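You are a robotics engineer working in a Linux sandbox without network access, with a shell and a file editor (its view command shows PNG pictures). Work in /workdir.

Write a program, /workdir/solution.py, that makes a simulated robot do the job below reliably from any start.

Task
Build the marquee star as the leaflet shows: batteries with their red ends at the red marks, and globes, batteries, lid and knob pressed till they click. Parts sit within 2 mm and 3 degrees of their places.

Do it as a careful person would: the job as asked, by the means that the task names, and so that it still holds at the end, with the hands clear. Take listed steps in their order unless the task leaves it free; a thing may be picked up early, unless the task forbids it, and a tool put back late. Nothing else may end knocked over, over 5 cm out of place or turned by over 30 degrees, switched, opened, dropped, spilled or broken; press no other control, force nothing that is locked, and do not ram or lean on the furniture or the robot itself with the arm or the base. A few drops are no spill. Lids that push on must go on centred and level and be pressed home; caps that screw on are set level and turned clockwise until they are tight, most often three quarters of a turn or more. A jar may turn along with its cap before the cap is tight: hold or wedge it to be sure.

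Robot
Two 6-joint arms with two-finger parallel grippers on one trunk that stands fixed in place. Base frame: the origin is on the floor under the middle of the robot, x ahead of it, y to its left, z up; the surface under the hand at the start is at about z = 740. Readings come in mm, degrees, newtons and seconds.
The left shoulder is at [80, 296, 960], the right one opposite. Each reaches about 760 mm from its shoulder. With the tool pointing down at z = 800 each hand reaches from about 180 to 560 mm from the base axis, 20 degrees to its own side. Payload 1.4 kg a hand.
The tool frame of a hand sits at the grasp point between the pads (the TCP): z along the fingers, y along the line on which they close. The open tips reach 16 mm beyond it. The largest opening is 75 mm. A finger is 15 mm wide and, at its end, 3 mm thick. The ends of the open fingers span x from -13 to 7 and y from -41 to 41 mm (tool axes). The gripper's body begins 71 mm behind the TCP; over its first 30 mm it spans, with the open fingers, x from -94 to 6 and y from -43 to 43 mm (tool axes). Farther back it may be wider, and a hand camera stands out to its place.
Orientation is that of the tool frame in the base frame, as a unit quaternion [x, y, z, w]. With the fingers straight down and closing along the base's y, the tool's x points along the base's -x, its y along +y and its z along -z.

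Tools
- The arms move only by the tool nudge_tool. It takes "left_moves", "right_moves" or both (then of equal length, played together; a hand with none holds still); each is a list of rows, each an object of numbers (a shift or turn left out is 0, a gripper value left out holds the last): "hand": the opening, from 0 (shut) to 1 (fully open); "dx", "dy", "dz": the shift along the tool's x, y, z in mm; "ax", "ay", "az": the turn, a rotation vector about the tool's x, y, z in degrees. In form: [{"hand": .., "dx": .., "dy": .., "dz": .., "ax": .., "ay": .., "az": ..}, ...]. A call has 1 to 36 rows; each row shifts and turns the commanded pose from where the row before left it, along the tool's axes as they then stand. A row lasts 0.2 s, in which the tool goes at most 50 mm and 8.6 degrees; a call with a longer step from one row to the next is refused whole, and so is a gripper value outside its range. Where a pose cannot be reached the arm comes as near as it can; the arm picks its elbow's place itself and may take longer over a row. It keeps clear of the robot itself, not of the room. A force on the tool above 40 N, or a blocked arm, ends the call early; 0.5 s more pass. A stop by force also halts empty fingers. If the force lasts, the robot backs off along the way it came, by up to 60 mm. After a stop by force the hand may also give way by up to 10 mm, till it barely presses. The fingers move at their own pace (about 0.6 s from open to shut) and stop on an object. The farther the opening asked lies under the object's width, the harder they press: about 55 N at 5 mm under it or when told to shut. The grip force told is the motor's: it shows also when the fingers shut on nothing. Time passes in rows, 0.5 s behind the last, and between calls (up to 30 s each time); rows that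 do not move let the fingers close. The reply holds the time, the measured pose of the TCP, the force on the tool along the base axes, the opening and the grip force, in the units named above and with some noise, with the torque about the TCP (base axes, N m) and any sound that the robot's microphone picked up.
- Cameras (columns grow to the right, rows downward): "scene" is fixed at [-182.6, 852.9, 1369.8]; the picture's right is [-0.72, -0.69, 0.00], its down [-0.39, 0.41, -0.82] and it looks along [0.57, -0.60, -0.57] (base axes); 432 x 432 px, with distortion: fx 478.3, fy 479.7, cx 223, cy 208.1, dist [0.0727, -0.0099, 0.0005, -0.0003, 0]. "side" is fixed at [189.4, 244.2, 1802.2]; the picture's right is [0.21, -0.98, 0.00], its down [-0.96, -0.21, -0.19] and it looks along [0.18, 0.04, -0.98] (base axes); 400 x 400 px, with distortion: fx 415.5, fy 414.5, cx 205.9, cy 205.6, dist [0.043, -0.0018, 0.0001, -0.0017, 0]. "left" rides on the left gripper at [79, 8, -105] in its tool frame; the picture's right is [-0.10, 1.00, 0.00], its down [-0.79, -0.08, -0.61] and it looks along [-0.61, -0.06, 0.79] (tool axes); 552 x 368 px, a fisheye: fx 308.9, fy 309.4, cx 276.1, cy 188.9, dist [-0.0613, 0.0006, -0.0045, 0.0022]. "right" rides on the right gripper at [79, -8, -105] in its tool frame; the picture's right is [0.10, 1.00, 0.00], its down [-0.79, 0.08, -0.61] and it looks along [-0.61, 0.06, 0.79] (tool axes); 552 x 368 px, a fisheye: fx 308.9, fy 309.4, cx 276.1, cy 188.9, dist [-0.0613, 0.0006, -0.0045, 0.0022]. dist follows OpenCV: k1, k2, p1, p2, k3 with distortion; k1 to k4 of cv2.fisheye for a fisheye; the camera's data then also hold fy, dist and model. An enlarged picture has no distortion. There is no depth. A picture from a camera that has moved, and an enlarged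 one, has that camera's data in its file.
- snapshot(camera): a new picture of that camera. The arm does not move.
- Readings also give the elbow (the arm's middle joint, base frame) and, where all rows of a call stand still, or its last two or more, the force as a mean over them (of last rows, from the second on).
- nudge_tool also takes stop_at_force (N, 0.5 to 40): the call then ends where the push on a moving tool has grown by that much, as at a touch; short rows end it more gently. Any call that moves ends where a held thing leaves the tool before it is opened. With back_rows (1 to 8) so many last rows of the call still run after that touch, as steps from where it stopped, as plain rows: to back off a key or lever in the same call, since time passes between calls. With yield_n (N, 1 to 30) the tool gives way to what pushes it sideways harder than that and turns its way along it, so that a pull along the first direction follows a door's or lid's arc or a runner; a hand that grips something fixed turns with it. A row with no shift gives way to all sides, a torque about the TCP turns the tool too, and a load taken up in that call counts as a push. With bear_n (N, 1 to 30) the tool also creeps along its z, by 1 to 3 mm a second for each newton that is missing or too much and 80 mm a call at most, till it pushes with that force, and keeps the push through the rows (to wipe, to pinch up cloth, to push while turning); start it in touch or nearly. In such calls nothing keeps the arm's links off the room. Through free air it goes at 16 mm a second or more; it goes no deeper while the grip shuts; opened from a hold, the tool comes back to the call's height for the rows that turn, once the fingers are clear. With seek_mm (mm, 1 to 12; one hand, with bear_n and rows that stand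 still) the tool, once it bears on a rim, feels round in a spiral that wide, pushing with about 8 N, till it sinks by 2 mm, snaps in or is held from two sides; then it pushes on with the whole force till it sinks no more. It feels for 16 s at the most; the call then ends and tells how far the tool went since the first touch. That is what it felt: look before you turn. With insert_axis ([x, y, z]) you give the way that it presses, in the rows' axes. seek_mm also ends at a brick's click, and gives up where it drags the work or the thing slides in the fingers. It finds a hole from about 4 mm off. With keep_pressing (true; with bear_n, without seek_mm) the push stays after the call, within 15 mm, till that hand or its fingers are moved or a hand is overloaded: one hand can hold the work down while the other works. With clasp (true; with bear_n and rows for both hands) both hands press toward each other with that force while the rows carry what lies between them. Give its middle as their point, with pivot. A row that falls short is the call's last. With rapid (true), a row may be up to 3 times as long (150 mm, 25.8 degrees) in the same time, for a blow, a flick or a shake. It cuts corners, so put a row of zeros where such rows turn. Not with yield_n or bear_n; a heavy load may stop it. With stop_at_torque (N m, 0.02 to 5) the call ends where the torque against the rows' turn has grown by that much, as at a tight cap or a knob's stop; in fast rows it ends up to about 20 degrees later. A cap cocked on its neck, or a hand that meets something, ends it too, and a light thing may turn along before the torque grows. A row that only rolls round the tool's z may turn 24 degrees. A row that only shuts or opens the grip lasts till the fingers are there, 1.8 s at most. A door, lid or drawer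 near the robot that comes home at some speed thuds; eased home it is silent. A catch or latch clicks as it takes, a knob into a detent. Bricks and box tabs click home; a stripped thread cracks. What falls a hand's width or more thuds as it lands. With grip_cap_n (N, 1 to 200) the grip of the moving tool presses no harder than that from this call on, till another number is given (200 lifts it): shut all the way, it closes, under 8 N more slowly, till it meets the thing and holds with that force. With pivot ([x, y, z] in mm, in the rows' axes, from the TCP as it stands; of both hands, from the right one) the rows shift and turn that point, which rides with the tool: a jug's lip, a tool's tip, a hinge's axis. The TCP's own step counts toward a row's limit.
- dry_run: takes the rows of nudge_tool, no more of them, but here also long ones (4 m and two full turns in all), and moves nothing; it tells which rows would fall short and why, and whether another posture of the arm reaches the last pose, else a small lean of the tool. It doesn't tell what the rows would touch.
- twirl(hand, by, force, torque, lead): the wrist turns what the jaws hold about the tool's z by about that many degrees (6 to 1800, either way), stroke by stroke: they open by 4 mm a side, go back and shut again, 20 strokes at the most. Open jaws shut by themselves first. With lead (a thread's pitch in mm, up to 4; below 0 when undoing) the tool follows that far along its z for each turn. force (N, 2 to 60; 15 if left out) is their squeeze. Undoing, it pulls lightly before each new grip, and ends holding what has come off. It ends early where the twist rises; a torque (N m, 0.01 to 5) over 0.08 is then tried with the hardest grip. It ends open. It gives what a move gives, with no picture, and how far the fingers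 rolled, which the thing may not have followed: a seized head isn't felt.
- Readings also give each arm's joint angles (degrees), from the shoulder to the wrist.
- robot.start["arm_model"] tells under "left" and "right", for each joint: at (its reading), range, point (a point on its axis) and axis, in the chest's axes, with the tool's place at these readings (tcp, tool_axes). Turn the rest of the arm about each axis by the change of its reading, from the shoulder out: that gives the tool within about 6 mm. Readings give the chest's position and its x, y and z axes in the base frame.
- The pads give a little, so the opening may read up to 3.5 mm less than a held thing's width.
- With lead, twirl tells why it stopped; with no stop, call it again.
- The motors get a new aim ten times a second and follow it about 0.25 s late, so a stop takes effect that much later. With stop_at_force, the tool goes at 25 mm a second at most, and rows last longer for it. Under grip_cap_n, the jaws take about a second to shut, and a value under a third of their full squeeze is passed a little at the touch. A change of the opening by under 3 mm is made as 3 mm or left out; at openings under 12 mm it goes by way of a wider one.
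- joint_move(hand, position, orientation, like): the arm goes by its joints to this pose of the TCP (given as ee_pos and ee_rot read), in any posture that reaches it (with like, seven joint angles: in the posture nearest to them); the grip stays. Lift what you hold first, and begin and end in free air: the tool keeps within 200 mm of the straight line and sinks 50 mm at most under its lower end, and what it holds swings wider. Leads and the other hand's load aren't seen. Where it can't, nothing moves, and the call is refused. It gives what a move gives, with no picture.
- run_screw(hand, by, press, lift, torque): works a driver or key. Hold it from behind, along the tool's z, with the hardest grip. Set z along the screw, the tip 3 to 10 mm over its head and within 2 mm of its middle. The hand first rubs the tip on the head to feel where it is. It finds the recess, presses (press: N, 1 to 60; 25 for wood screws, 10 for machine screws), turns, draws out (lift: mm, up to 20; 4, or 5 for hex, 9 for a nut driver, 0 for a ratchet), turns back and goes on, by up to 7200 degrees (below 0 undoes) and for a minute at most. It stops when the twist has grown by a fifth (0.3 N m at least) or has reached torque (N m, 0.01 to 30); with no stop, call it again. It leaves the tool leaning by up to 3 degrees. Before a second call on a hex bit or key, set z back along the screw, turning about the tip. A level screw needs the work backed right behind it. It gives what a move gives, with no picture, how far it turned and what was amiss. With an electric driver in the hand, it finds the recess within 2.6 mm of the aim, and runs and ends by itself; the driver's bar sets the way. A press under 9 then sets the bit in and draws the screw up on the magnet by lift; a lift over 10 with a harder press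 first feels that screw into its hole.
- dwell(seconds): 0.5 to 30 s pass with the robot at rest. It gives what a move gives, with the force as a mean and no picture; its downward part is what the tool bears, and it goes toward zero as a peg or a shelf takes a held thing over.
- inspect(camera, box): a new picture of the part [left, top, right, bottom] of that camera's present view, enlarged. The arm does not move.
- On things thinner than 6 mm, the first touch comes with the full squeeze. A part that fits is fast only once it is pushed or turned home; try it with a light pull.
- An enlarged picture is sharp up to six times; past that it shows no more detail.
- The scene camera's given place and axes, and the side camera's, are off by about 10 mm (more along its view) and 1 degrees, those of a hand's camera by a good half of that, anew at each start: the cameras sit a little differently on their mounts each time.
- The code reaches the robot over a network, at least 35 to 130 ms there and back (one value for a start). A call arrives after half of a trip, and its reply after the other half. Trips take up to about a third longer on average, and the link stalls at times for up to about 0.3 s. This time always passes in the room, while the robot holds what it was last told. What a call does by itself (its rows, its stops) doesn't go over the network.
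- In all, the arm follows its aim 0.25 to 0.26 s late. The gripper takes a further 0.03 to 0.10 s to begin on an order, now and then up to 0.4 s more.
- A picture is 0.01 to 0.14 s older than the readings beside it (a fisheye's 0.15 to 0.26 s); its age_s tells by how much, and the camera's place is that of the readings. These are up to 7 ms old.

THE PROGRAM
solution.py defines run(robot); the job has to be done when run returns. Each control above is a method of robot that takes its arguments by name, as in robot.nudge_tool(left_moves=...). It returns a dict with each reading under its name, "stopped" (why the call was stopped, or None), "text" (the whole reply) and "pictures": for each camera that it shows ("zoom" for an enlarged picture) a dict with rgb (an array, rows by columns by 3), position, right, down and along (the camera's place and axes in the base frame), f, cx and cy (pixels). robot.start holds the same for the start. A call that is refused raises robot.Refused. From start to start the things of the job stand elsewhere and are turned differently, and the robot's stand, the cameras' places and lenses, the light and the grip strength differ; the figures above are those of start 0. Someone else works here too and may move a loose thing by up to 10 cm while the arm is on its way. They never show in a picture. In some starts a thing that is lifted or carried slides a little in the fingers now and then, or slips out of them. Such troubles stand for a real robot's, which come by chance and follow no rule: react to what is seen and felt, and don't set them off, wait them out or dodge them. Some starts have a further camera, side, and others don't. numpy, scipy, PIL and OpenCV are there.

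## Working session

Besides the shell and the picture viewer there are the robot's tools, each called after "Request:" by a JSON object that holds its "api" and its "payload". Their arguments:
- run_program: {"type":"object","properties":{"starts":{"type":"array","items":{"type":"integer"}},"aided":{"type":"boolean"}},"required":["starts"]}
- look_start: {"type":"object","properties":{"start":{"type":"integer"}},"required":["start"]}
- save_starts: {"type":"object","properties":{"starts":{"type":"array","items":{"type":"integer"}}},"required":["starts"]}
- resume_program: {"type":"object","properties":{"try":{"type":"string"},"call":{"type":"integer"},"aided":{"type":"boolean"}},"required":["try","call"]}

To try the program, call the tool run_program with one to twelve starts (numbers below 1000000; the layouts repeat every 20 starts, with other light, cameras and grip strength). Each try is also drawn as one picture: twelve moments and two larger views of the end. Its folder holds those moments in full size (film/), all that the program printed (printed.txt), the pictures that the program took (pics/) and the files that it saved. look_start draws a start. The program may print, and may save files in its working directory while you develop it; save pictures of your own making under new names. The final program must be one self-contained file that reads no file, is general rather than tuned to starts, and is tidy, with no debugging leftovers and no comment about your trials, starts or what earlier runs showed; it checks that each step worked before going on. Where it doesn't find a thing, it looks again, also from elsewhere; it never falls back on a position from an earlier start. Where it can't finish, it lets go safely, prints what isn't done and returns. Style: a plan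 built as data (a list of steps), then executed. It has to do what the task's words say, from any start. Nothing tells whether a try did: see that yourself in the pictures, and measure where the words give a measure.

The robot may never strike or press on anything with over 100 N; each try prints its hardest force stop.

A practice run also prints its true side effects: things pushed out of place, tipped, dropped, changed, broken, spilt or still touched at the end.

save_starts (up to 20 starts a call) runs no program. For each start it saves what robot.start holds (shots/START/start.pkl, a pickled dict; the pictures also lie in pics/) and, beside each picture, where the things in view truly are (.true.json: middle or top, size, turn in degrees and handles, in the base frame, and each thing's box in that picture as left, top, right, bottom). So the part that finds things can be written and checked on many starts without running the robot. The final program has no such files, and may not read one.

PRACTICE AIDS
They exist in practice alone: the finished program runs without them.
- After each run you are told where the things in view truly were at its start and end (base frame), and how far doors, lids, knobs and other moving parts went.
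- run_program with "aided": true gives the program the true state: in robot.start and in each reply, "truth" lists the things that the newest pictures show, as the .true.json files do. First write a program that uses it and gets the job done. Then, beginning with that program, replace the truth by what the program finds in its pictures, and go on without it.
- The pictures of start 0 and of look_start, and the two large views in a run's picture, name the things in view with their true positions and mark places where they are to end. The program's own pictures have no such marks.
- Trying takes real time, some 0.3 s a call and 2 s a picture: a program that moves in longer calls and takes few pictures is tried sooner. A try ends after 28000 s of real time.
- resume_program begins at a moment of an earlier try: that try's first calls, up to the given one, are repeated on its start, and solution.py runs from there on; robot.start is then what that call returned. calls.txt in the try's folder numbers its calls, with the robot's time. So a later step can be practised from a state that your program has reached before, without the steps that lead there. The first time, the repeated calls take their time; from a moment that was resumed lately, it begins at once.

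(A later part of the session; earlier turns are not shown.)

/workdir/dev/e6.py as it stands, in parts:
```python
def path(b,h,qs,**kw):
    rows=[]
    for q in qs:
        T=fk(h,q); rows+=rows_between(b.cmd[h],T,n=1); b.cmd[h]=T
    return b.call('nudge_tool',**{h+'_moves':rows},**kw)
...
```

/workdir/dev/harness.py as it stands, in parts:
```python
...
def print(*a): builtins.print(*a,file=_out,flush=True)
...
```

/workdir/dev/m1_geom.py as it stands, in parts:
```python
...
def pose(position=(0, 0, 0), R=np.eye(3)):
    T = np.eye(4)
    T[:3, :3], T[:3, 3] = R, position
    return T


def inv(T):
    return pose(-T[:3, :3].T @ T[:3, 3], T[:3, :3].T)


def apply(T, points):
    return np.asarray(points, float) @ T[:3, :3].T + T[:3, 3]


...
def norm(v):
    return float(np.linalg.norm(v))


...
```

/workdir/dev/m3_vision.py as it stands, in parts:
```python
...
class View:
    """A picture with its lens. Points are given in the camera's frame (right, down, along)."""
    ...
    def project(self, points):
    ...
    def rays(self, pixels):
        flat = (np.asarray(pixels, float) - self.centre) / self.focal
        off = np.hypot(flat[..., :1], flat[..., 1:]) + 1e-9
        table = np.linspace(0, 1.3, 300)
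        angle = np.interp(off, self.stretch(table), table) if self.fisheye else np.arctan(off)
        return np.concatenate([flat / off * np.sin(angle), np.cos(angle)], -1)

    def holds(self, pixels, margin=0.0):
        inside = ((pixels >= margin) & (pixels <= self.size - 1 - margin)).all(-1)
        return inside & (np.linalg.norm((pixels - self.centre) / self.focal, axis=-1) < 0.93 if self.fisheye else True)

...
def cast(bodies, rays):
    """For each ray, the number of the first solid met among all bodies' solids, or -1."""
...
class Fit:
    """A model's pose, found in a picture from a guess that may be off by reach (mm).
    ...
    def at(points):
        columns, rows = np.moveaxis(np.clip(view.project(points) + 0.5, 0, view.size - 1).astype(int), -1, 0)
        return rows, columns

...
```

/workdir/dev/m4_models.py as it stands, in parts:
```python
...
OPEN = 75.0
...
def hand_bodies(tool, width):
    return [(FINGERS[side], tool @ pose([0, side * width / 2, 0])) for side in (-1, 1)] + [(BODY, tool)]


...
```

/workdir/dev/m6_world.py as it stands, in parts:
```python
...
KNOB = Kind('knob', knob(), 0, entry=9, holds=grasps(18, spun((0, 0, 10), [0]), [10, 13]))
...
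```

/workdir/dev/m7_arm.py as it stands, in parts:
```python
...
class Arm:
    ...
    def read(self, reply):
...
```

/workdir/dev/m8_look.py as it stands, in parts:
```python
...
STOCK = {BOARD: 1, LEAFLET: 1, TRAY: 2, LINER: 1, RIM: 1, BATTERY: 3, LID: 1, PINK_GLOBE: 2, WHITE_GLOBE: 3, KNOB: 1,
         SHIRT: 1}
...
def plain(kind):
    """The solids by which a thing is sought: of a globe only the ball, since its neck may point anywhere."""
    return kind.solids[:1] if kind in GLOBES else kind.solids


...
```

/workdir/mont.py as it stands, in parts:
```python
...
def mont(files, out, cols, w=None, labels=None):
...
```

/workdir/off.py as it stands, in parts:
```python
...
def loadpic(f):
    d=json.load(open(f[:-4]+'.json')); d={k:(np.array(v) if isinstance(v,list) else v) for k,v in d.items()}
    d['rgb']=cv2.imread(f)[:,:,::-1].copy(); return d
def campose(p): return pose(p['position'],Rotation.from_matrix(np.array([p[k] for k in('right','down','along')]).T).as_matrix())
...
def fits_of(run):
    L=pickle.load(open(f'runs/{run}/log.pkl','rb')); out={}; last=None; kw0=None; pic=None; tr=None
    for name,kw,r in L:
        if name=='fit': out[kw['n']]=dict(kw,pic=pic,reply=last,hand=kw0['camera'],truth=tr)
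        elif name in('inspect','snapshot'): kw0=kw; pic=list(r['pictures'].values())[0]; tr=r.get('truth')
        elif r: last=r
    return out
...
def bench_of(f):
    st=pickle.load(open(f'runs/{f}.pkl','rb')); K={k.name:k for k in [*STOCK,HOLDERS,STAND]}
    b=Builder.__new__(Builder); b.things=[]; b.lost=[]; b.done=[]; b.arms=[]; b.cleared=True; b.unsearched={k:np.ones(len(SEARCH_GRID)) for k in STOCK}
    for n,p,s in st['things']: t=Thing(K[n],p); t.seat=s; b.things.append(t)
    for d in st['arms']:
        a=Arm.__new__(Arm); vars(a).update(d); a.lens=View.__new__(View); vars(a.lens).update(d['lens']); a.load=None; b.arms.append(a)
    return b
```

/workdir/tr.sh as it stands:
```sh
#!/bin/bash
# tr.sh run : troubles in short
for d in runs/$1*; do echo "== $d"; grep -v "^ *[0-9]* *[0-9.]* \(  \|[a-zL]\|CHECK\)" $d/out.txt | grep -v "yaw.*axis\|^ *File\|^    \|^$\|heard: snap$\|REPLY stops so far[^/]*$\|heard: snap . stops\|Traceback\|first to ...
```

```bash
cd /workdir && ./tr.sh 035 && grep -n "confirm\|look from" runs/035_start211/out.txt | cut -c1-150 | tail -45; grep "yaw" runs/035_start211/out.txt
```

```text
== runs/035_start203
D0@125|rim round the liner: the rim lies 1.5 mm beside and 14.3 mm above its seat|D1@168|D2@219|D3@255|D4@306|D5@356|D6@404|D7@430|D8@462|D9@490|D10@513|D11@532|real 2165.0151364803314 cpu 197.179167377|
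== runs/035_start205
D0@124|D1@149|D2@185|D3@241|D4@290|D5@328|D6@365|D7@390|D8@414|D9@455|D10@475|D11@494|real 2028.5570595264435 cpu 177.640320309|
== runs/035_start210
D0@102|D1@125|D2@160|D3@178|D4@226|D5@274|D6@320|D7@343|D8@368|D9@392|D10@410|D11@437|real 1827.1309843063354 cpu 158.822243651|
== runs/035_start211
D0@115|D1@134|D2@170|D3@221|D4@259|D5@310|D6@344|D7@367|D8@392|D9@418|D10@437|D11@456|real 1860.6079795360565 cpu 174.628262109|
1:   2    0.0 confirm backboard True share 0.93 length 1418 hue 0.06 at [440.32  15.31 746.78] [f001]
33:  37  100.1 look from left [414.33 171.18 942.25] for ['leaflet']
34:  40  110.5 look from right [ 480.29 -147.5   941.14] for ['leaflet']
35:  42  110.5 confirm leaflet True share 0.80 length 775 hue 0.07 at [606.07  78.65 749.89] [f021]
36:  44  119.8 look from left [415.18 170.33 853.52] for ['tray']
37:  46  119.8 confirm tray True share 0.99 length 598 hue 0.23 at [429.9  372.78 739.66] [f022]
38:  48  128.3 look from right [ 420.45 -169.2   853.47] for ['tray']
39:  50  128.3 confirm tray True share 1.00 length 556 hue 0.21 at [ 433.23 -224.52  738.58] [f023]
40:  51  130.9 look from right [ 420.88 -169.16  853.54] for ['liner', 'rim', 'battery', 'lid', 'pink globe', 'white globe', 'knob']
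41:  53  130.9 confirm battery True share 0.94 length 134 hue 0.16 at [ 336.17 -165.41  760.6 ] [f024]
42:  54  130.9 confirm battery True share 0.97 length 136 hue 0.12 at [ 379.9  -165.27  760.62] [f025]
43:  55  130.9 confirm battery True share 0.98 length 138 hue 0.10 at [ 423.38 -165.23  760.31] [f026]
44:  56  130.9 confirm lid True share 1.00 length 188 hue 0.12 at [ 359.84 -294.39  744.99] [f027]
46:  57  130.9 confirm pink globe False share 0.95 length 14 hue 0.03 at [ 530.92 -225.3   758.93] [f028]
48:  58  130.9 confirm white globe False share 0.44 length 81 hue 0.44 at [ 543.18 -519.51  753.88] [f029]
50:  59  130.9 confirm white globe False share 0.33 length 83 hue 0.04 at [ 317.95 -322.55  758.2 ] [f030]
52:  60  130.9 confirm white globe True share 0.87 length 91 hue 0.11 at [ 481.49 -157.53  757.28] [f031]
54:  61  130.9 confirm white globe False share 0.34 length 81 hue 0.04 at [ 317.1  -324.76  755.41] [f032]
55:  63  149.3 look from left [418.18 429.08 851.52] for ['liner', 'rim', 'pink globe', 'white globe', 'knob']
56:  65  149.3 confirm liner True share 0.96 length 571 hue 0.06 at [427.5  375.32 773.79] [f033]
57:  66  149.3 confirm rim True share 0.88 length 614 hue 0.30 at [418.37 367.29 745.87] [f034]
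59:  67  149.3 confirm white globe False share 0.32 length 99 hue 0.09 at [260.36 319.7  756.11] [f035]
61:  68  149.3 confirm white globe False share 0.32 length 87 hue 0.04 at [358.44  55.02 757.31] [f036]
63:  69  149.3 confirm white globe False share 0.30 length 40 hue 0.04 at [400.64 284.21 758.69] [f037]
64:  71  164.1 look from right [ 437.05 -300.85  851.67] for ['pink globe', 'white globe', 'knob']
66:  73  164.1 confirm pink globe True share 0.97 length 77 hue 0.03 at [ 492.96 -284.9   758.93] [f038]
68:  74  164.1 confirm pink globe False share 0.27 length 77 hue 0.51 at [ 434.32 -320.28  757.33] [f039]
70:  75  164.1 confirm white globe True share 0.98 length 91 hue 0.11 at [ 594.76 -310.62  751.14] [f040]
72:  76  164.1 confirm white globe False share 0.38 length 84 hue 0.16 at [765.33 -79.29 751.22] [f041]
74:  77  164.1 confirm white globe False share 0.26 length 95 hue 0.14 at [ 770.03 -125.03  749.85] [f042]
75:  78  164.1 confirm knob True share 1.00 length 46 hue 0.10 at [ 433.94 -322.92  744.9 ] [f043]
76:  80  177.8 look from left [440.92 301.55 853.05] for ['pink globe', 'white globe']
78:  82  177.8 confirm pink globe False share 0.75 length 9 hue 0.88 at [354.68 347.9  759.19] [f044]
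80:  83  177.8 confirm white globe False share 0.38 length 91 hue 0.06 at [390.64 308.92 760.18] [f045]
82:  84  177.8 confirm white globe False share 0.30 length 88 hue 0.04 at [342.87 494.43 760.75] [f046]
84:  85  177.8 confirm white globe False share 0.35 length 89 hue 0.07 at [473.85 128.44 759.81] [f047]
85:  86  185.6 look from left [285.07 -90.04 933.2 ] for ['pink globe', 'white globe']
87:  88  185.6 confirm pink globe True share 0.87 length 91 hue 0.05 at [ 533.55 -221.87  765.24] [f048]
89:  89  185.6 confirm white globe True share 0.97 length 87 hue 0.05 at [ 539.04 -129.48  761.49] [f049]
90:  91  198.0 look from right [ 512.49 -300.51  853.16] for ['shirt']
backboard [444.04  48.24 740.  ] yaw -97 axis [0. 0. 1.]
leaflet [606.07  78.65 740.  ] yaw -89 axis [0. 0. 1.]
tray [429.9  372.78 740.  ] yaw -103 axis [ 0. -0.  1.]
tray [ 433.23 -224.52  740.  ] yaw 90 axis [0. 0. 1.]
battery [ 336.09 -165.43  760.1 ] yaw -90 axis [0.   0.01 1.  ]
battery [ 379.91 -165.29  760.1 ] yaw -90 axis [-0.  0.  1.]
battery [ 423.43 -165.23  760.1 ] yaw -90 axis [-0.  0.  1.]
lid [ 359.9  -293.78  746.  ] yaw 78 axis [ 0.01 -0.    1.  ]
white globe [ 480.98 -157.53  758.3 ] yaw -132 axis [ 0.67  0.74 -0.1 ]
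liner [427.99 374.55 772.  ] yaw 42 axis [ 0.01 -0.01  1.  ]
rim [418.35 367.34 746.  ] yaw 8 axis [ 0.01 -0.01  1.  ]
pink globe [ 493.1  -284.71  758.3 ] yaw -45 axis [-0.71  0.71 -0.05]
white globe [ 593.98 -310.82  752.3 ] yaw -120 axis [-0.5  -0.87  0.  ]
knob [ 433.99 -323.04  746.  ] yaw -1 axis [ 0. -0.  1.]
pink globe [ 535.72 -222.93  763.6 ] yaw 3 axis [0. 0. 1.]
white globe [ 543.28 -130.36  758.3 ] yaw 132 axis [-0.67  0.74  0.  ]
holders [ 433.23 -224.52  740.  ] yaw -90 axis [0. 0. 1.]
stand [429.9  372.78 740.  ] yaw -103 axis [ 0. -0.  1.]
```

```bash
cd /workdir && grep -n "confirm white\|look from\|DONE" runs/035_start203/out.txt | cut -c1-150 | tail -50; grep "yaw" runs/035_start203/out.txt
```

```text
1:   4    7.4 look from left [340.79 200.94 941.33] for ['backboard']
32:  38  105.7 look from left [480.59 146.42 939.06] for ['leaflet']
34:  41  109.5 look from left [407.28  10.72 942.76] for ['tray']
38:  46  114.7 look from left [416.99 430.88 936.46] for ['tray']
40:  50  122.7 look from right [ 442.14 -301.59  852.18] for ['tray']
42:  53  125.4 look from right [ 441.63 -301.15  853.8 ] for ['liner', 'rim', 'battery', 'lid', 'pink globe', 'white globe', 'knob']
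52:  61  125.4 confirm white globe True share 1.00 length 93 hue 0.05 at [ 557.   -106.97  761.67] [f031]
54:  62  125.4 confirm white globe True share 1.00 length 93 hue 0.05 at [ 608.79 -110.97  762.97] [f032]
56:  63  125.4 confirm white globe False share 0.48 length 60 hue 0.08 at [ 609.77 -139.59  757.46] [f033]
58:  64  125.4 confirm white globe False share 0.70 length 92 hue 0.14 at [ 564.25 -357.23  757.31] [f034]
60:  67  142.3 look from left [418.23 431.72 853.16] for ['liner', 'rim', 'battery', 'white globe']
65:  72  142.3 confirm white globe False share 0.42 length 91 hue 0.09 at [244.28 491.3  749.76] [f039]
67:  73  142.3 confirm white globe False share 0.51 length 92 hue 0.07 at [205.31 519.73 757.19] [f040]
69:  74  142.3 confirm white globe False share 0.44 length 88 hue 0.07 at [246.18 502.65 748.25] [f041]
70:  76  157.9 look from right [ 480.37 -145.13  850.94] for ['battery', 'white globe']
71:  79  172.3 look from left [438.58 300.49 851.38] for ['battery', 'white globe']
76:  84  172.3 confirm white globe False share 0.46 length 83 hue 0.04 at [287.32 -98.04 749.33] [f045]
78:  85  172.3 confirm white globe False share 0.38 length 92 hue 0.16 at [473.87 267.63 758.13] [f046]
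80:  86  172.3 confirm white globe False share 0.41 length 92 hue 0.02 at [282.22 278.1  748.4 ] [f047]
81:  87  182.0 look from left [402.38  11.72 931.69] for ['battery', 'white globe']
84:  90  182.0 confirm white globe False share 0.62 length 77 hue 0.37 at [ 730.45 -459.64  752.38] [f049]
86:  91  182.0 confirm white globe False share 0.35 length 74 hue 0.02 at [403.63 140.25 755.45] [f050]
87:  92  192.3 look from left [418.18 430.45 937.35] for ['white globe']
89:  94  192.3 confirm white globe False share 0.43 length 91 hue 0.06 at [285.89 334.63 748.23] [f051]
91:  95  192.3 confirm white globe False share 0.44 length 93 hue 0.11 at [275.82 299.93 754.13] [f052]
93:  96  192.3 confirm white globe False share 0.47 length 96 hue 0.03 at [257.36 293.21 752.87] [f053]
94:  98  201.7 look from right [ 511.51 -301.39  855.47] for ['white globe']
96: 100  201.7 confirm white globe False share 0.42 length 93 hue 0.11 at [ 231.76 -568.78  752.49] [f054]
98: 101  201.7 confirm white globe True share 0.89 length 85 hue 0.11 at [ 566.22 -356.97  754.95] [f055]
99: 102  205.8 look from right [ 513.59 -301.8   856.29] for ['shirt']
137: 125  252.8 DONE 0 glitter liner over the sockets
180: 168  334.1 DONE 1 rim round the liner
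233: 219  511.6 DONE 2 white globe at the top
268: 255  621.7 DONE 3 pink globe on the left
321: 306  764.1 DONE 4 pink globe on the right
371: 356  921.6 DONE 5 white globe at the lower left
421: 404 1053.7 DONE 6 white globe at the lower right
443: 430 1115.1 DONE 7 middle battery
472: 462 1191.2 DONE 8 upper battery
496: 490 1257.1 DONE 9 lower battery
521: 513 1308.4 DONE 10 battery lid
542: 532 1348.2 DONE 11 dimmer knob
backboard [494.18  95.53 740.  ] yaw -90 axis [0. 0. 1.]
leaflet [663.05  93.   740.  ] yaw -90 axis [0. 0. 1.]
tray [473.64 378.4  740.  ] yaw 98 axis [0. 0. 1.]
tray [ 497.1  -197.53  740.  ] yaw 90 axis [0. 0. 1.]
battery [ 488.06 -136.82  760.1 ] yaw -90 axis [0. 0. 1.]
battery [ 443.93 -136.87  760.1 ] yaw -90 axis [0.   0.01 1.  ]
lid [ 407.82 -234.57  746.  ] yaw 14 axis [-0.01  0.01  1.  ]
pink globe [ 530.02 -204.25  758.3 ] yaw 138 axis [-0.74  0.67  0.  ]
pink globe [ 596.6  -164.55  758.3 ] yaw -3 axis [ 1.   -0.05  0.  ]
white globe [ 559.61 -104.23  758.3 ] yaw -132 axis [ 0.67  0.74 -0.05]
white globe [ 613.63 -107.23  758.3 ] yaw -120 axis [ 0.5   0.86 -0.1 ]
knob [ 476.53 -223.72  746.  ] yaw 0 axis [-0.02  0.    1.  ]
liner [466.99 373.23 772.  ] yaw 67 axis [ 0.01 -0.01  1.  ]
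rim [478.81 387.46 746.  ] yaw 20 axis [ 0.01 -0.01  1.  ]
battery [ 398.55 -135.07  760.1 ] yaw -90 axis [-0.   -0.01  1.  ]
white globe [ 567.04 -358.28  752.3 ] yaw -33 axis [-0.62  0.4  -0.67]
holders [ 497.1  -197.53  740.  ] yaw -90 axis [0. 0. 1.]
stand [473.64 378.4  740.  ] yaw 98 axis [0. 0. 1.]
```

```bash
cd /workdir && ls runs/034_start211/pics | grep png | tr '\n' ' ' | cut -c1-2500; cat mont.py; cat runs/034_start211/pics/050_zoom.json 2>/dev/null | head -c 600
```

```text
000_left.png 000_right.png 000_scene.png 000_side.png 001_left.png 002_zoom.png 006_zoom.png 009_zoom.png 010_zoom.png 013_zoom.png 014_zoom.png 017_zoom.png 018_zoom.png 021_zoom.png 022_zoom.png 025_zoom.png 026_zoom.png 031_zoom.png 034_zoom.png 035_zoom.png 037_zoom.png 039_zoom.png 042_zoom.png 044_zoom.png 047_zoom.png 052_left.png 056_right.png 057_zoom.png 061_left.png 062_zoom.png 066_right.png 067_zoom.png 069_right.png 070_zoom.png 072_zoom.png 073_zoom.png 074_zoom.png 075_zoom.png 076_zoom.png 077_zoom.png 078_zoom.png 079_zoom.png 080_zoom.png 081_zoom.png 086_left.png 087_zoom.png 088_zoom.png 089_zoom.png 090_zoom.png 091_zoom.png 095_right.png 096_zoom.png 097_zoom.png 101_left.png 102_zoom.png 103_zoom.png 104_zoom.png 107_left.png 108_zoom.png 109_zoom.png 110_zoom.png 111_zoom.png 113_left.png 117_right.png 121_left.png 124_right.png 128_left.png 132_right.png 135_zoom.png 138_zoom.png 143_zoom.png 144_zoom.png 148_zoom.png 156_zoom.png 157_zoom.png 159_zoom.png 165_zoom.png 166_zoom.png 168_zoom.png 176_zoom.png 177_zoom.png 181_zoom.png 187_zoom.png 196_zoom.png 201_zoom.png 202_zoom.png 205_zoom.png 208_zoom.png 219_zoom.png 225_zoom.png 234_zoom.png 239_zoom.png 240_zoom.png 243_zoom.png 245_zoom.png 255_left.png 256_zoom.png 259_right.png 260_zoom.png 261_zoom.png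 262_zoom.png 266_left.png 269_right.png 272_left.png 273_zoom.png 274_zoom.png 278_right.png 279_zoom.png 282_left.png 285_right.png 289_left.png 290_zoom.png 292_left.png 295_zoom.png 301_zoom.png 310_zoom.png 316_zoom.png 326_zoom.png 331_zoom.png 332_zoom.png 335_zoom.png 337_zoom.png 347_left.png 348_zoom.png 351_right.png 353_right.png 354_zoom.png 355_zoom.png 358_left.png 361_left.png 362_zoom.png 365_right.png 368_left.png 369_zoom.png 372_right.png 373_zoom.png 376_left.png 379_left.png 382_zoom.png 388_zoom.png 398_zoom.png 403_zoom.png 404_zoom.png 406_zoom.png 417_left.png 418_zoom.png 421_right.png 424_left.png 427_right.png 430_left.png 432_left.png 433_zoom.png 437_zoom.png 439_zoom.png 444_zoom.png 445_zoom.png 447_zoom.png 456_zoom.png 462_zoom.png 463_zoom.png 465_zoom.png 470_zoom.png 471_zoom.png 479_zoom.png 484_zoom.png 485_zoom.png 489_zoom.png 495_zoom.png 496_zoom.png 503_zoom.png 508_zoom.png 509_zoom.png 511_zoom.png 516_zoom.png 517_zoom.png 525_zoom.png 530_zoom.png 531_zoom.png 534_zoom.png 536_zoom.png 545_zoom.png 546_right.png 547_zoom.png 549_zoom.png 555_zoom.png 556_zoom.png 558_zoom.png 
import sys, cv2, numpy as np
def mont(files, out, cols, w=None, labels=None):
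    ims=[cv2.imread(f) if isinstance(f,str) else f for f in files]
    if w: ims=[cv2.resize(i,(w,int(i.shape[0]*w/i.shape[1])),interpolation=cv2.INTER_AREA if w<i.shape[1] else cv2.INTER_CUBIC) for i in ims]
    H=max(i.shape[0] for i in ims); W=max(i.shape[1] for i in ims)
    rows=(len(ims)+cols-1)//cols
    M=np.zeros((rows*H,cols*W,3),np.uint8)
    for k,i in enumerate(ims):
        r,c=divmod(k,cols); M[r*H:r*H+i.shape[0],c*W:c*W+i.shape[1]]=i
        lab=labels[k] if labels else (files[k].split('/')[-1][:-4] if isinstance(files[k],str) else str(k))
        cv2.putText(M,lab,(c*W+3,r*H+14),cv2.FONT_HERSHEY_SIMPLEX,0.5,(0,255,255),1,cv2.LINE_AA)
    cv2.imwrite(out,M)
if __name__=='__main__':
    mont(sys.argv[4:],sys.argv[1],int(sys.argv[2]),int(sys.argv[3]) or None)
```

```bash
cd /workdir && P=runs/034_start211/pics; python3 mont.py v/a.png 8 200 $(for n in 070 072 073 074 075 076 077 078 079 080 081 087 088 089 090 091 096 097 102 103 104 108 109 110 111 256 260 261 262 273 274 279 290 348 354 355 418 433 545 547; do echo $P/${n}_zoom.png; done)
```

```text
(no output)
```

View /workdir/v/a.png

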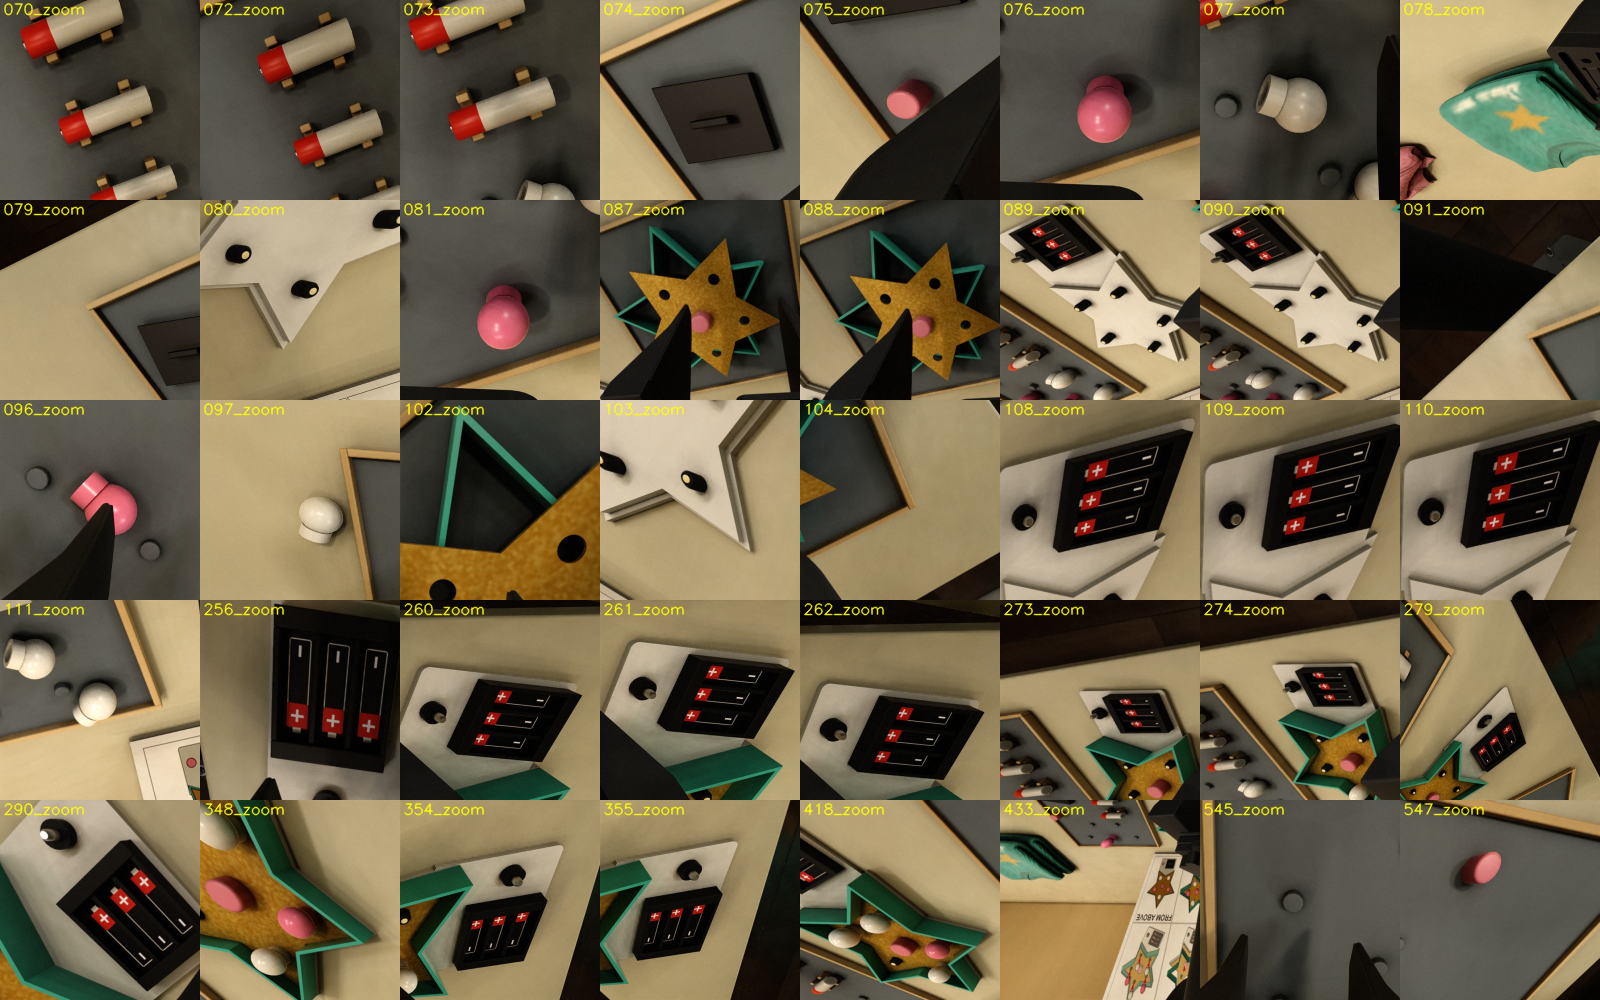

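```bash
cd /workdir && grep -h "confirm knob" runs/02[89]*/out.txt runs/03*/out.txt | awk '{print $5,$7,$9}' | sort -k3 -n | tr '\n' '|'; echo; grep -h "sight knob" runs/02[89]*/out.txt runs/03*/out.txt | awk '{print $6,$8}' | sort -k2 -n | head -12 | tr '\n' '|'; echo; grep -h "confirm pink globe" runs/02[89]*/out.txt runs/03*/out.txt | awk '$8>0.7{print $6,$8,$10}' | sort -k3 -n | head -50| tr '\n' '|'; echo; cat > zs.py <<'EOF'
exec(open('off.py').read())
# zs.py run x y : pictures whose centre looks at (x,y)
run=sys.argv[1]; at=np.array([float(sys.argv[2]),float(sys.argv[3]),755]); out=[];lab=[]
for q in sorted(glob.glob(f'runs/{run}/pics/*.png')):
    if 'scene' in q or 'side' in q: continue
    p=loadpic(q); v=View(p); c=campose(p); l=apply(inv(c),at); px=v.project(l)
    if l[2]>0 and v.holds(px,3):
        im=p['rgb'][:,:,::-1].copy(); r=int(max(60*v.focal[0]/norm(l),20))
        im=cv2.copyMakeBorder(im,r,r,r,r,cv2.BORDER_CONSTANT); x,y=px.astype(int); im=im[y:y+2*r,x:x+2*r]
        out.append(cv2.resize(im,(160,160))); lab.append(os.path.basename(q)[:-4]+' %d'%norm(l))
mont(out[:50],'v/a.png',10,None,lab[:50]); print(len(out))
EOF
python3 zs.py 034_start203 565 -358
```

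```text
True 1.00 38|True 1.00 39|True 1.00 39|True 1.00 39|True 0.98 40|True 1.00 40|True 1.00 40|True 1.00 40|True 1.00 40|True 1.00 40|True 1.00 40|True 1.00 40|True 1.00 40|True 1.00 40|True 1.00 40|True 1.00 40|True 1.00 41|True 1.00 41|True 1.00 41|True 1.00 41|True 1.00 41|True 1.00 41|True 0.94 42|True 0.96 42|True 1.00 42|True 1.00 42|True 1.00 42|True 1.00 42|True 1.00 42|True 1.00 43|True 1.00 43|True 1.00 43|False 0.38 44|True 0.79 44|True 0.81 44|True 0.78 45|True 0.83 45|True 1.00 45|True 1.00 46|True 1.00 46|True 1.00 46|True 1.00 48|True 0.86 50|False 0.38 51|False 0.06 63|False 0.06 65|True 0.99 65|False 0.34 66|False 0.12 68|False 0.13 68|False 0.48 68|False 0.34 69|True 0.76 69|True 0.86 69|True 0.87 69|True 0.88 69|False 0.29 71|False 0.15 73|
0.96 39|1.00 39|1.00 40|1.00 40|1.00 40|1.00 40|1.00 40|1.00 40|1.00 41|1.00 41|1.00 41|1.00 41|
False 0.75 9|False 0.95 14|True 1.00 39|True 0.92 42|True 1.00 42|True 0.91 46|True 0.99 51|True 0.77 59|True 0.98 59|True 1.00 60|True 1.00 61|True 1.00 61|True 0.95 62|True 0.99 62|True 1.00 62|True 1.00 65|True 1.00 73|True 0.75 74|True 0.95 74|True 0.99 74|True 1.00 75|True 1.00 75|True 0.77 76|True 1.00 76|True 0.90 77|True 0.97 77|True 0.98 77|True 0.97 78|True 1.00 78|True 1.00 78|True 1.00 79|True 0.79 80|True 0.88 80|True 1.00 82|True 1.00 83|True 1.00 83|True 0.84 84|True 0.99 84|True 1.00 85|True 0.89 87|True 0.98 87|True 0.98 87|True 0.99 88|True 1.00 88|True 0.85 89|True 0.86 89|True 0.99 89|True 1.00 89|True 1.00 89|True 0.80 90|
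45
```

View /workdir/v/a.png

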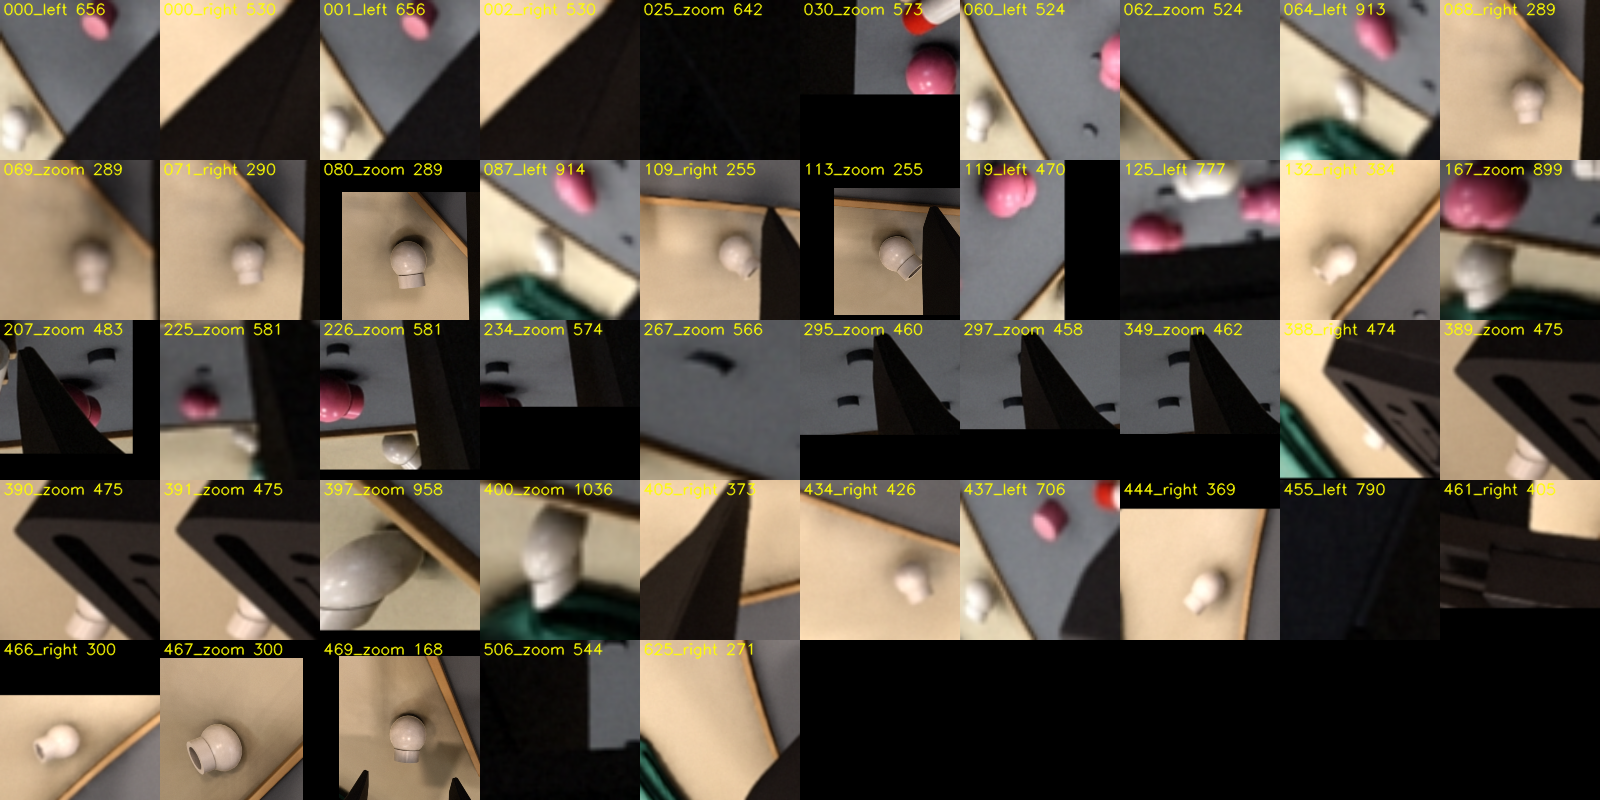

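```bash
cd /workdir && cat > cv.py <<'EOF'
exec(open('off.py').read())
import re
def cov(mount,cam,pts):
    l=apply(inv(cam),pts); return (cast(hand_bodies(inv(mount),OPEN),l/np.linalg.norm(l,axis=1)[:,None])>=0).mean()
b=bench_of('035_start211/c0'); arm=b.arms[1]
for n,kind in (('081',KNOB),('076',PINK_GLOBE)):
    p=loadpic(f'runs/034_start211/pics/{n}_zoom.png'); v=View(p); cam=campose(p)@inv(arm.told_mount)@arm.mount; tool=cam@inv(arm.mount)
    ray=cam[:3,:3]@v.rays(v.size/2); at=cam[:3,3]+ray*(754-cam[2,3])/ray[2]
    g=pose([*at[:2],746+kind.rest]); f=Fit(v,cam,plain(kind),g,[4,4,2,1,1,10],hand_bodies(tool,75),4)
    print(n,at,f.share,f.length,cov(arm.mount,cam,apply(f.place,kind.points)))
K={k.name:k for k in STOCK}; out=[]
for d in sorted(glob.glob('runs/03[235]_start*')):
    run=d[5:]; F=fits_of(run); b=bench_of(run+'/c0')
    for f in F.values():
        m=re.match(r'confirm (.*) (True|False) share (\S+) length (\S+) hue (\S+)',f['text'])
        if m and K[m[1]].small and float(m[3])>0.5:
            arm=b.arms[f['hand']=='right']; c=cov(arm.mount,f['camera'],apply(f['place'],K[m[1]].points))
            tr=[t for t in f['truth'] or [] if m[1].split()[-1] in t['name'] and (m[1].split()[0] in t['name'])]
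            near=min([norm(np.array(t['centre'][:2])-f['place'][:2,3]) for t in tr]+[99])
            out.append((m[1],m[2],float(m[3]),float(m[4]),float(m[5]),c,near,run))
T=[o for o in out if o[1]=='True']; print(len(T),'true; covered',np.sort([o[5] for o in T])[::-1][:40])
for o in out:
    if o[1]=='False' or o[6]>15: print('%s %s share %.2f len %.0f hue %.2f cov %.2f near %.0f %s'%o)
EOF
python3 cv.py
```

```text
081 [ 526.97 -224.62  754.  ] 0.6842105263157895 40.762612334123055 0.4
076 [ 531.54 -227.4   754.  ] 0.803921568627451 34.68402825394253 0.2830188679245283
207 true; covered [0.64 0.61 0.35 0.08 0.08 0.07 0.06 0.03 0.03 0.   0.   0.   0.   0.   0.   0.   0.   0.   0.   0.   0.   0.   0.   0.   0.   0.   0.   0.   0.   0.   0.   0.   0.   0.   0.   0.   0.   0.   0.
 0.  ]
lid False share 0.74 len 202 hue 0.15 cov 0.00 near 99 032_start16
lid False share 0.74 len 203 hue 0.15 cov 0.00 near 99 032_start16
lid False share 0.69 len 203 hue 0.23 cov 0.00 near 99 032_start16
white globe False share 0.54 len 75 hue 0.03 cov 0.00 near 99 032_start16
battery False share 0.51 len 116 hue 0.20 cov 0.00 near 99 032_start21
lid False share 0.57 len 118 hue 0.35 cov 0.00 near 99 032_start21
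lid False share 0.55 len 123 hue 0.38 cov 0.00 near 99 032_start21
white globe False share 0.55 len 85 hue 0.15 cov 0.08 near 99 032_start21
lid False share 1.00 len 83 hue 0.05 cov 0.00 near 1 032_start21
lid False share 0.54 len 128 hue 0.51 cov 0.00 near 99 032_start21
lid False share 0.82 len 91 hue 0.18 cov 0.12 near 99 032_start21
white globe False share 0.51 len 80 hue 0.44 cov 0.00 near 99 032_start21
white globe False share 0.57 len 83 hue 0.42 cov 0.00 near 99 032_start21
white globe False share 0.57 len 79 hue 0.33 cov 0.00 near 99 032_start21
white globe False share 0.58 len 60 hue 0.16 cov 0.00 near 43 032_start21
battery False share 0.58 len 44 hue 0.06 cov 0.00 near 99 032_start29
lid False share 0.57 len 216 hue 0.50 cov 0.00 near 99 032_start29
white globe False share 0.51 len 83 hue 0.04 cov 0.00 near 99 032_start29
lid False share 0.58 len 160 hue 0.35 cov 0.00 near 99 032_start33
lid False share 0.79 len 151 hue 0.60 cov 0.00 near 99 032_start33
lid False share 0.57 len 200 hue 0.34 cov 0.00 near 99 032_start37
lid False share 0.59 len 164 hue 0.12 cov 0.25 near 99 032_start37
lid False share 0.52 len 138 hue 0.33 cov 0.00 near 99 032_start37
white globe False share 0.52 len 96 hue 0.16 cov 0.00 near 99 032_start37
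lid False share 0.95 len 102 hue 0.13 cov 0.00 near 2 032_start41
battery False share 0.51 len 94 hue 0.10 cov 0.00 near 99 032_start41
lid False share 0.60 len 177 hue 0.55 cov 0.00 near 99 032_start41
lid False share 0.59 len 213 hue 0.48 cov 0.00 near 99 032_start41
white globe False share 0.70 len 92 hue 0.02 cov 0.00 near 7 032_start45
white globe False share 0.54 len 95 hue 0.10 cov 0.00 near 99 032_start45
white globe False share 0.53 len 92 hue 0.06 cov 0.00 near 99 032_start45
lid False share 0.80 len 109 hue 0.35 cov 0.00 near 99 032_start53
lid False share 0.65 len 96 hue 0.26 cov 0.00 near 99 032_start53
lid False share 0.62 len 97 hue 0.28 cov 0.00 near 99 032_start53
lid False share 0.84 len 128 hue 0.09 cov 0.00 near 2 032_start53
lid False share 0.58 len 188 hue 0.50 cov 0.00 near 99 032_start53
lid False share 0.54 len 130 hue 0.49 cov 0.00 near 99 032_start53
lid False share 0.59 len 121 hue 0.32 cov 0.00 near 99 032_start53
lid False share 0.57 len 118 hue 0.36 cov 0.00 near 99 032_start53
white globe False share 0.56 len 81 hue 0.33 cov 0.00 near 99 032_start53
white globe False share 0.58 len 80 hue 0.34 cov 0.00 near 99 032_start53
white globe False share 0.61 len 81 hue 0.39 cov 0.00 near 99 032_start53
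lid False share 0.81 len 127 hue 0.28 cov 0.00 near 99 032_start57
pink globe True share 0.84 len 84 hue 0.22 cov 0.00 near 36 032_start57
white globe True share 0.77 len 86 hue 0.20 cov 0.00 near 16 032_start57
lid False share 0.97 len 96 hue 0.16 cov 0.00 near 2 032_start57
white globe False share 0.56 len 91 hue 0.30 cov 0.00 near 99 032_start57
lid False share 0.78 len 153 hue 0.56 cov 0.12 near 99 032_start76
battery False share 0.53 len 48 hue 0.04 cov 0.00 near 99 032_start76
lid False share 0.62 len 69 hue 0.29 cov 0.00 near 99 033_start116
lid False share 0.72 len 173 hue 0.46 cov 0.00 near 99 033_start116
lid False share 0.56 len 231 hue 0.47 cov 0.00 near 99 033_start116
battery False share 0.53 len 102 hue 0.05 cov 0.00 near 99 033_start116
battery False share 0.52 len 106 hue 0.05 cov 0.00 near 99 033_start116
lid False share 0.74 len 204 hue 0.15 cov 0.00 near 99 033_start16
lid False share 0.74 len 205 hue 0.15 cov 0.00 near 99 033_start16
lid False share 0.72 len 206 hue 0.24 cov 0.00 near 99 033_start16
lid False share 0.83 len 115 hue 0.39 cov 0.00 near 99 033_start57
lid False share 0.56 len 222 hue 0.56 cov 0.00 near 99 033_start57
pink globe True share 0.75 len 74 hue 0.17 cov 0.00 near 37 033_start57
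white globe False share 0.75 len 79 hue 0.19 cov 0.00 near 14 033_start57
white globe True share 0.78 len 76 hue 0.19 cov 0.00 near 16 033_start57
lid False share 0.96 len 100 hue 0.16 cov 0.00 near 2 033_start57
white globe False share 0.54 len 79 hue 0.54 cov 0.00 near 99 033_start57
white globe False share 0.59 len 79 hue 0.42 cov 0.00 near 99 033_start57
white globe False share 0.54 len 77 hue 0.48 cov 0.00 near 99 033_start57
lid False share 0.80 len 122 hue 0.25 cov 0.00 near 99 033_start77
lid False share 0.60 len 71 hue 0.27 cov 0.00 near 99 033_start77
white globe False share 0.68 len 71 hue 0.16 cov 0.00 near 10 033_start77
lid False share 0.97 len 93 hue 0.16 cov 0.00 near 1 033_start77
white globe False share 0.54 len 89 hue 0.49 cov 0.00 near 99 033_start77
white globe False share 0.54 len 75 hue 0.49 cov 0.00 near 99 033_start77
battery False share 0.55 len 115 hue 0.05 cov 0.00 near 99 033_start96
lid False share 0.74 len 209 hue 0.20 cov 0.00 near 99 033_start96
lid False share 0.63 len 211 hue 0.20 cov 0.00 near 99 033_start96
white globe False share 0.56 len 93 hue 0.04 cov 0.00 near 99 033_start96
pink globe False share 0.62 len 35 hue 0.18 cov 0.00 near 99 033_start96
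lid False share 0.78 len 119 hue 0.35 cov 0.00 near 99 033_start97
lid False share 0.59 len 187 hue 0.39 cov 0.00 near 99 033_start97
white globe False share 0.56 len 96 hue 0.10 cov 0.00 near 99 033_start97
lid False share 0.95 len 92 hue 0.07 cov 0.00 near 1 033_start97
lid False share 0.51 len 218 hue 0.28 cov 0.00 near 99 033_start97
lid False share 0.58 len 204 hue 0.56 cov 0.00 near 99 033_start97
white globe False share 0.70 len 92 hue 0.14 cov 0.00 near 1 035_start203
white globe False share 0.51 len 92 hue 0.07 cov 0.00 near 99 035_start203
battery False share 0.53 len 66 hue 0.06 cov 0.50 near 99 035_start203
white globe False share 0.62 len 77 hue 0.37 cov 0.00 near 99 035_start203
lid False share 0.74 len 127 hue 0.28 cov 0.00 near 99 035_start205
white globe False share 0.57 len 79 hue 0.22 cov 0.00 near 99 035_start205
white globe False share 0.53 len 86 hue 0.14 cov 0.00 near 99 035_start205
lid False share 0.57 len 218 hue 0.54 cov 0.00 near 99 035_start210
lid False share 0.90 len 74 hue 0.12 cov 0.00 near 1 035_start210
lid False share 0.52 len 241 hue 0.40 cov 0.00 near 99 035_start210
pink globe False share 0.95 len 14 hue 0.03 cov 0.35 near 1 035_start211
pink globe False share 0.75 len 9 hue 0.88 cov 0.00 near 99 035_start211
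```

```bash
cd /workdir && grep -n "shirt\|LEG\|REPLY" runs/035_start205/out.txt | grep -v "heard: snap$" | cut -c1-210; grep -h "confirm shirt" runs/03*/out.txt runs/02[89]*/out.txt | cut -c1-110; grep -c "for \['shirt" runs/03*/out.txt | tr '\n' ' ' | sed 's/runs.//g; s/.out.txt//g'
```

```text
93:  92  193.5 look from right [ 480.47 -454.03  848.59] for ['shirt']
94:  94  193.5 confirm shirt True share 0.40 length 609 hue 0.09 at [ 563.23 -536.76  737.12] [f053]
114:shirt [ 561.77 -536.92  740.  ] yaw 3 axis [-0.01 -0.02  1.  ]
115:  95  195.1 LEG glitter liner over the sockets: left cost 0.0 last True w 24 take [370.15 450.19 794.97] z [-0.04 -0.02 -1.  ] put [379.43 127.86 774.4 ] z [ 0.  0. -1.]
145: 125  258.5 LEG rim round the liner: left cost 0.0 last True w 3.6 take [431.49 476.75 775.79] z [-0.01  0.   -1.  ] put [375.32 193.9  773.85] z [-0. -0. -1.]
172: 150  309.6 LEG white globe at the top: left cost 7.7 last False w 24.6 take [ 402.21 -127.54  767.49] z [ 0.23 -0.6  -0.77] put [517.2  112.78 767.43] z [-0.1  -0.56 -0.82]
185: 165  368.3 LEG white globe at the top: left cost 0.1 last True w 24.6 take [516.92 111.68 769.55] z [-0.04 -0.08 -1.  ] put [434.09 129.61 782.14] z [ 0.02 -0.09 -1.  ]
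209: 186  427.3 LEG pink globe on the left: right cost 10.2 last False w 24.6 take [ 444.74 -201.81  770.28] z [-0.05 -0.01 -1.  ] put [ 444.  -224.   770.3] z [-0.  0. -1.]
223: 202  482.8 LEG pink globe on the left: right cost 7.5 last False w 24.6 take [ 442.25 -230.66  768.11] z [ 0.    0.58 -0.82] put [433.04   4.09 766.79] z [ 0.41  0.49 -0.77]
240: 219  537.6 LEG pink globe on the left: left cost 0.1 last True w 24.6 take [435.51   8.46 769.55] z [-0.02 -0.09 -1.  ] put [393.99 178.46 781.76] z [ 0.08 -0.01 -1.  ]
266: 242  597.8 LEG pink globe on the right: right cost 10.4 last False w 24.6 take [ 560.86 -184.85  761.35] z [ 0.1   0.65 -0.75] put [ 502.66 -249.6   772.79] z [ 0.11  0.63 -0.77]
283: 260  655.8 LEG pink globe on the right: right cost 1.3 last True w 24.6 take [ 500.86 -244.57  774.88] z [ 0.34  0.   -0.94] put [394.36  74.93 781.77] z [ 0.32  0.12 -0.94]
322: 291  718.4 LEG white globe at the lower left: left cost 8.1 last False w 24.6 take [469.52 -55.59 767.76] z [ 0.36 -0.5  -0.79] put [517.2  112.78 767.43] z [-0.1  -0.56 -0.82]
335: 305  775.1 LEG white globe at the lower left: left cost 0.1 last True w 24.6 take [519.04 113.39 769.55] z [-0.04 -0.08 -1.  ] put [336.   157.61 781.97] z [ 0.04  0.07 -1.  ]
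361: 329  836.1 LEG white globe at the lower right: right cost 8.8 last False w 24.6 take [ 497.47 -390.18  760.79] z [ 0.7  -0.11 -0.71] put [440.05   4.36 767.99] z [-0.17  0.47 -0.87]
378: 346  890.0 LEG white globe at the lower right: left cost 0.1 last True w 24.6 take [438.61   7.3  769.55] z [-0.03 -0.08 -1.  ] put [337.28  95.75 782.55] z [ 0.04 -0.08 -1.  ]
400: 366  936.0 LEG middle battery: left cost 1.7 last True w 50.0 take [300.18 -80.48 772.03] z [-0.11  0.01 -0.99] put [253.72 137.49 774.08] z [-0.11 -0.   -0.99]
424: 391  989.2 LEG upper battery: left cost 4.9 last True w 50.0 take [343.98 -79.79 772.03] z [-0.1   0.01 -0.99] put [271.   138.03 774.08] z [-0.11 -0.   -0.99]
446: 415 1039.2 LEG lower battery: left cost 8.4 last False w 50.0 take [383.73 -78.99 771.84] z [ 0.21  0.02 -0.98] put [349.25  30.16 758.84] z [-0.1  -0.18 -0.98]
459: 428 1074.9 LEG lower battery: left cost 3.7 last True w 50.0 take [345.6   26.53 760.77] z [ 0.1   0.19 -0.98] put [236.65 137.22 776.24] z [-0.21 -0.01 -0.98]
486: 456 1133.5 LEG battery lid: right cost 0.5 last True w 6 take [ 315.13 -202.83  774.7 ] z [-0.01  0.2  -0.98] put [251.58 135.8  784.56] z [-0.01  0.2  -0.98]
508: 476 1179.6 LEG dimmer knob: right cost 0.0 last True w 18 take [ 377.64 -242.09  769.  ] z [ 0.   -0.01 -1.  ] put [253.46  80.33 775.13] z [-0.01  0.   -1.  ]
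  99  207.4 confirm shirt False share 0.24 length 737 hue 0.53 at [ 566.85 -532.08  734.68] [f056]
 100  207.4 confirm shirt False share 0.21 length 737 hue 0.56 at [ 584.76 -512.89  740.14] [f057]
 101  207.4 confirm shirt False share 0.38 length 680 hue 0.09 at [ 565.68 -478.89  737.28] [f058]
  85  167.6 confirm shirt True share 0.55 length 357 hue 0.11 at [ 534.51 -443.41  739.27] [f051]
  94  193.5 confirm shirt True share 0.40 length 609 hue 0.09 at [ 563.23 -536.76  737.12] [f053]
  89  192.4 confirm shirt True share 0.40 length 617 hue 0.07 at [ 562.75 -537.21  736.59] [f046]
 102  195.8 confirm shirt False share 0.32 length 701 hue 0.16 at [ 617.   -433.16  739.1 ] [f053]
030_start12:0 030_start15:0 030_start16:1 030_start20:0 030_start21:1 030_start22:1 030_start23:1 030_start24:0 030_start25:1 030_start33:1 030_start36:0 030_start56:1 031_start21:0 032_start16:0 032_start21:1 032_start29:0 032_start33:1 032_start37:1 032_start41:1 032_start45:1 032_start53:1 032_start57:1 032_start76:0 033_start116:0 033_start16:0 033_start57:1 033_start77:1 033_start96:0 033_start97:1 035_start203:1 035_start205:1 035_start210:0 035_start211:1 
```

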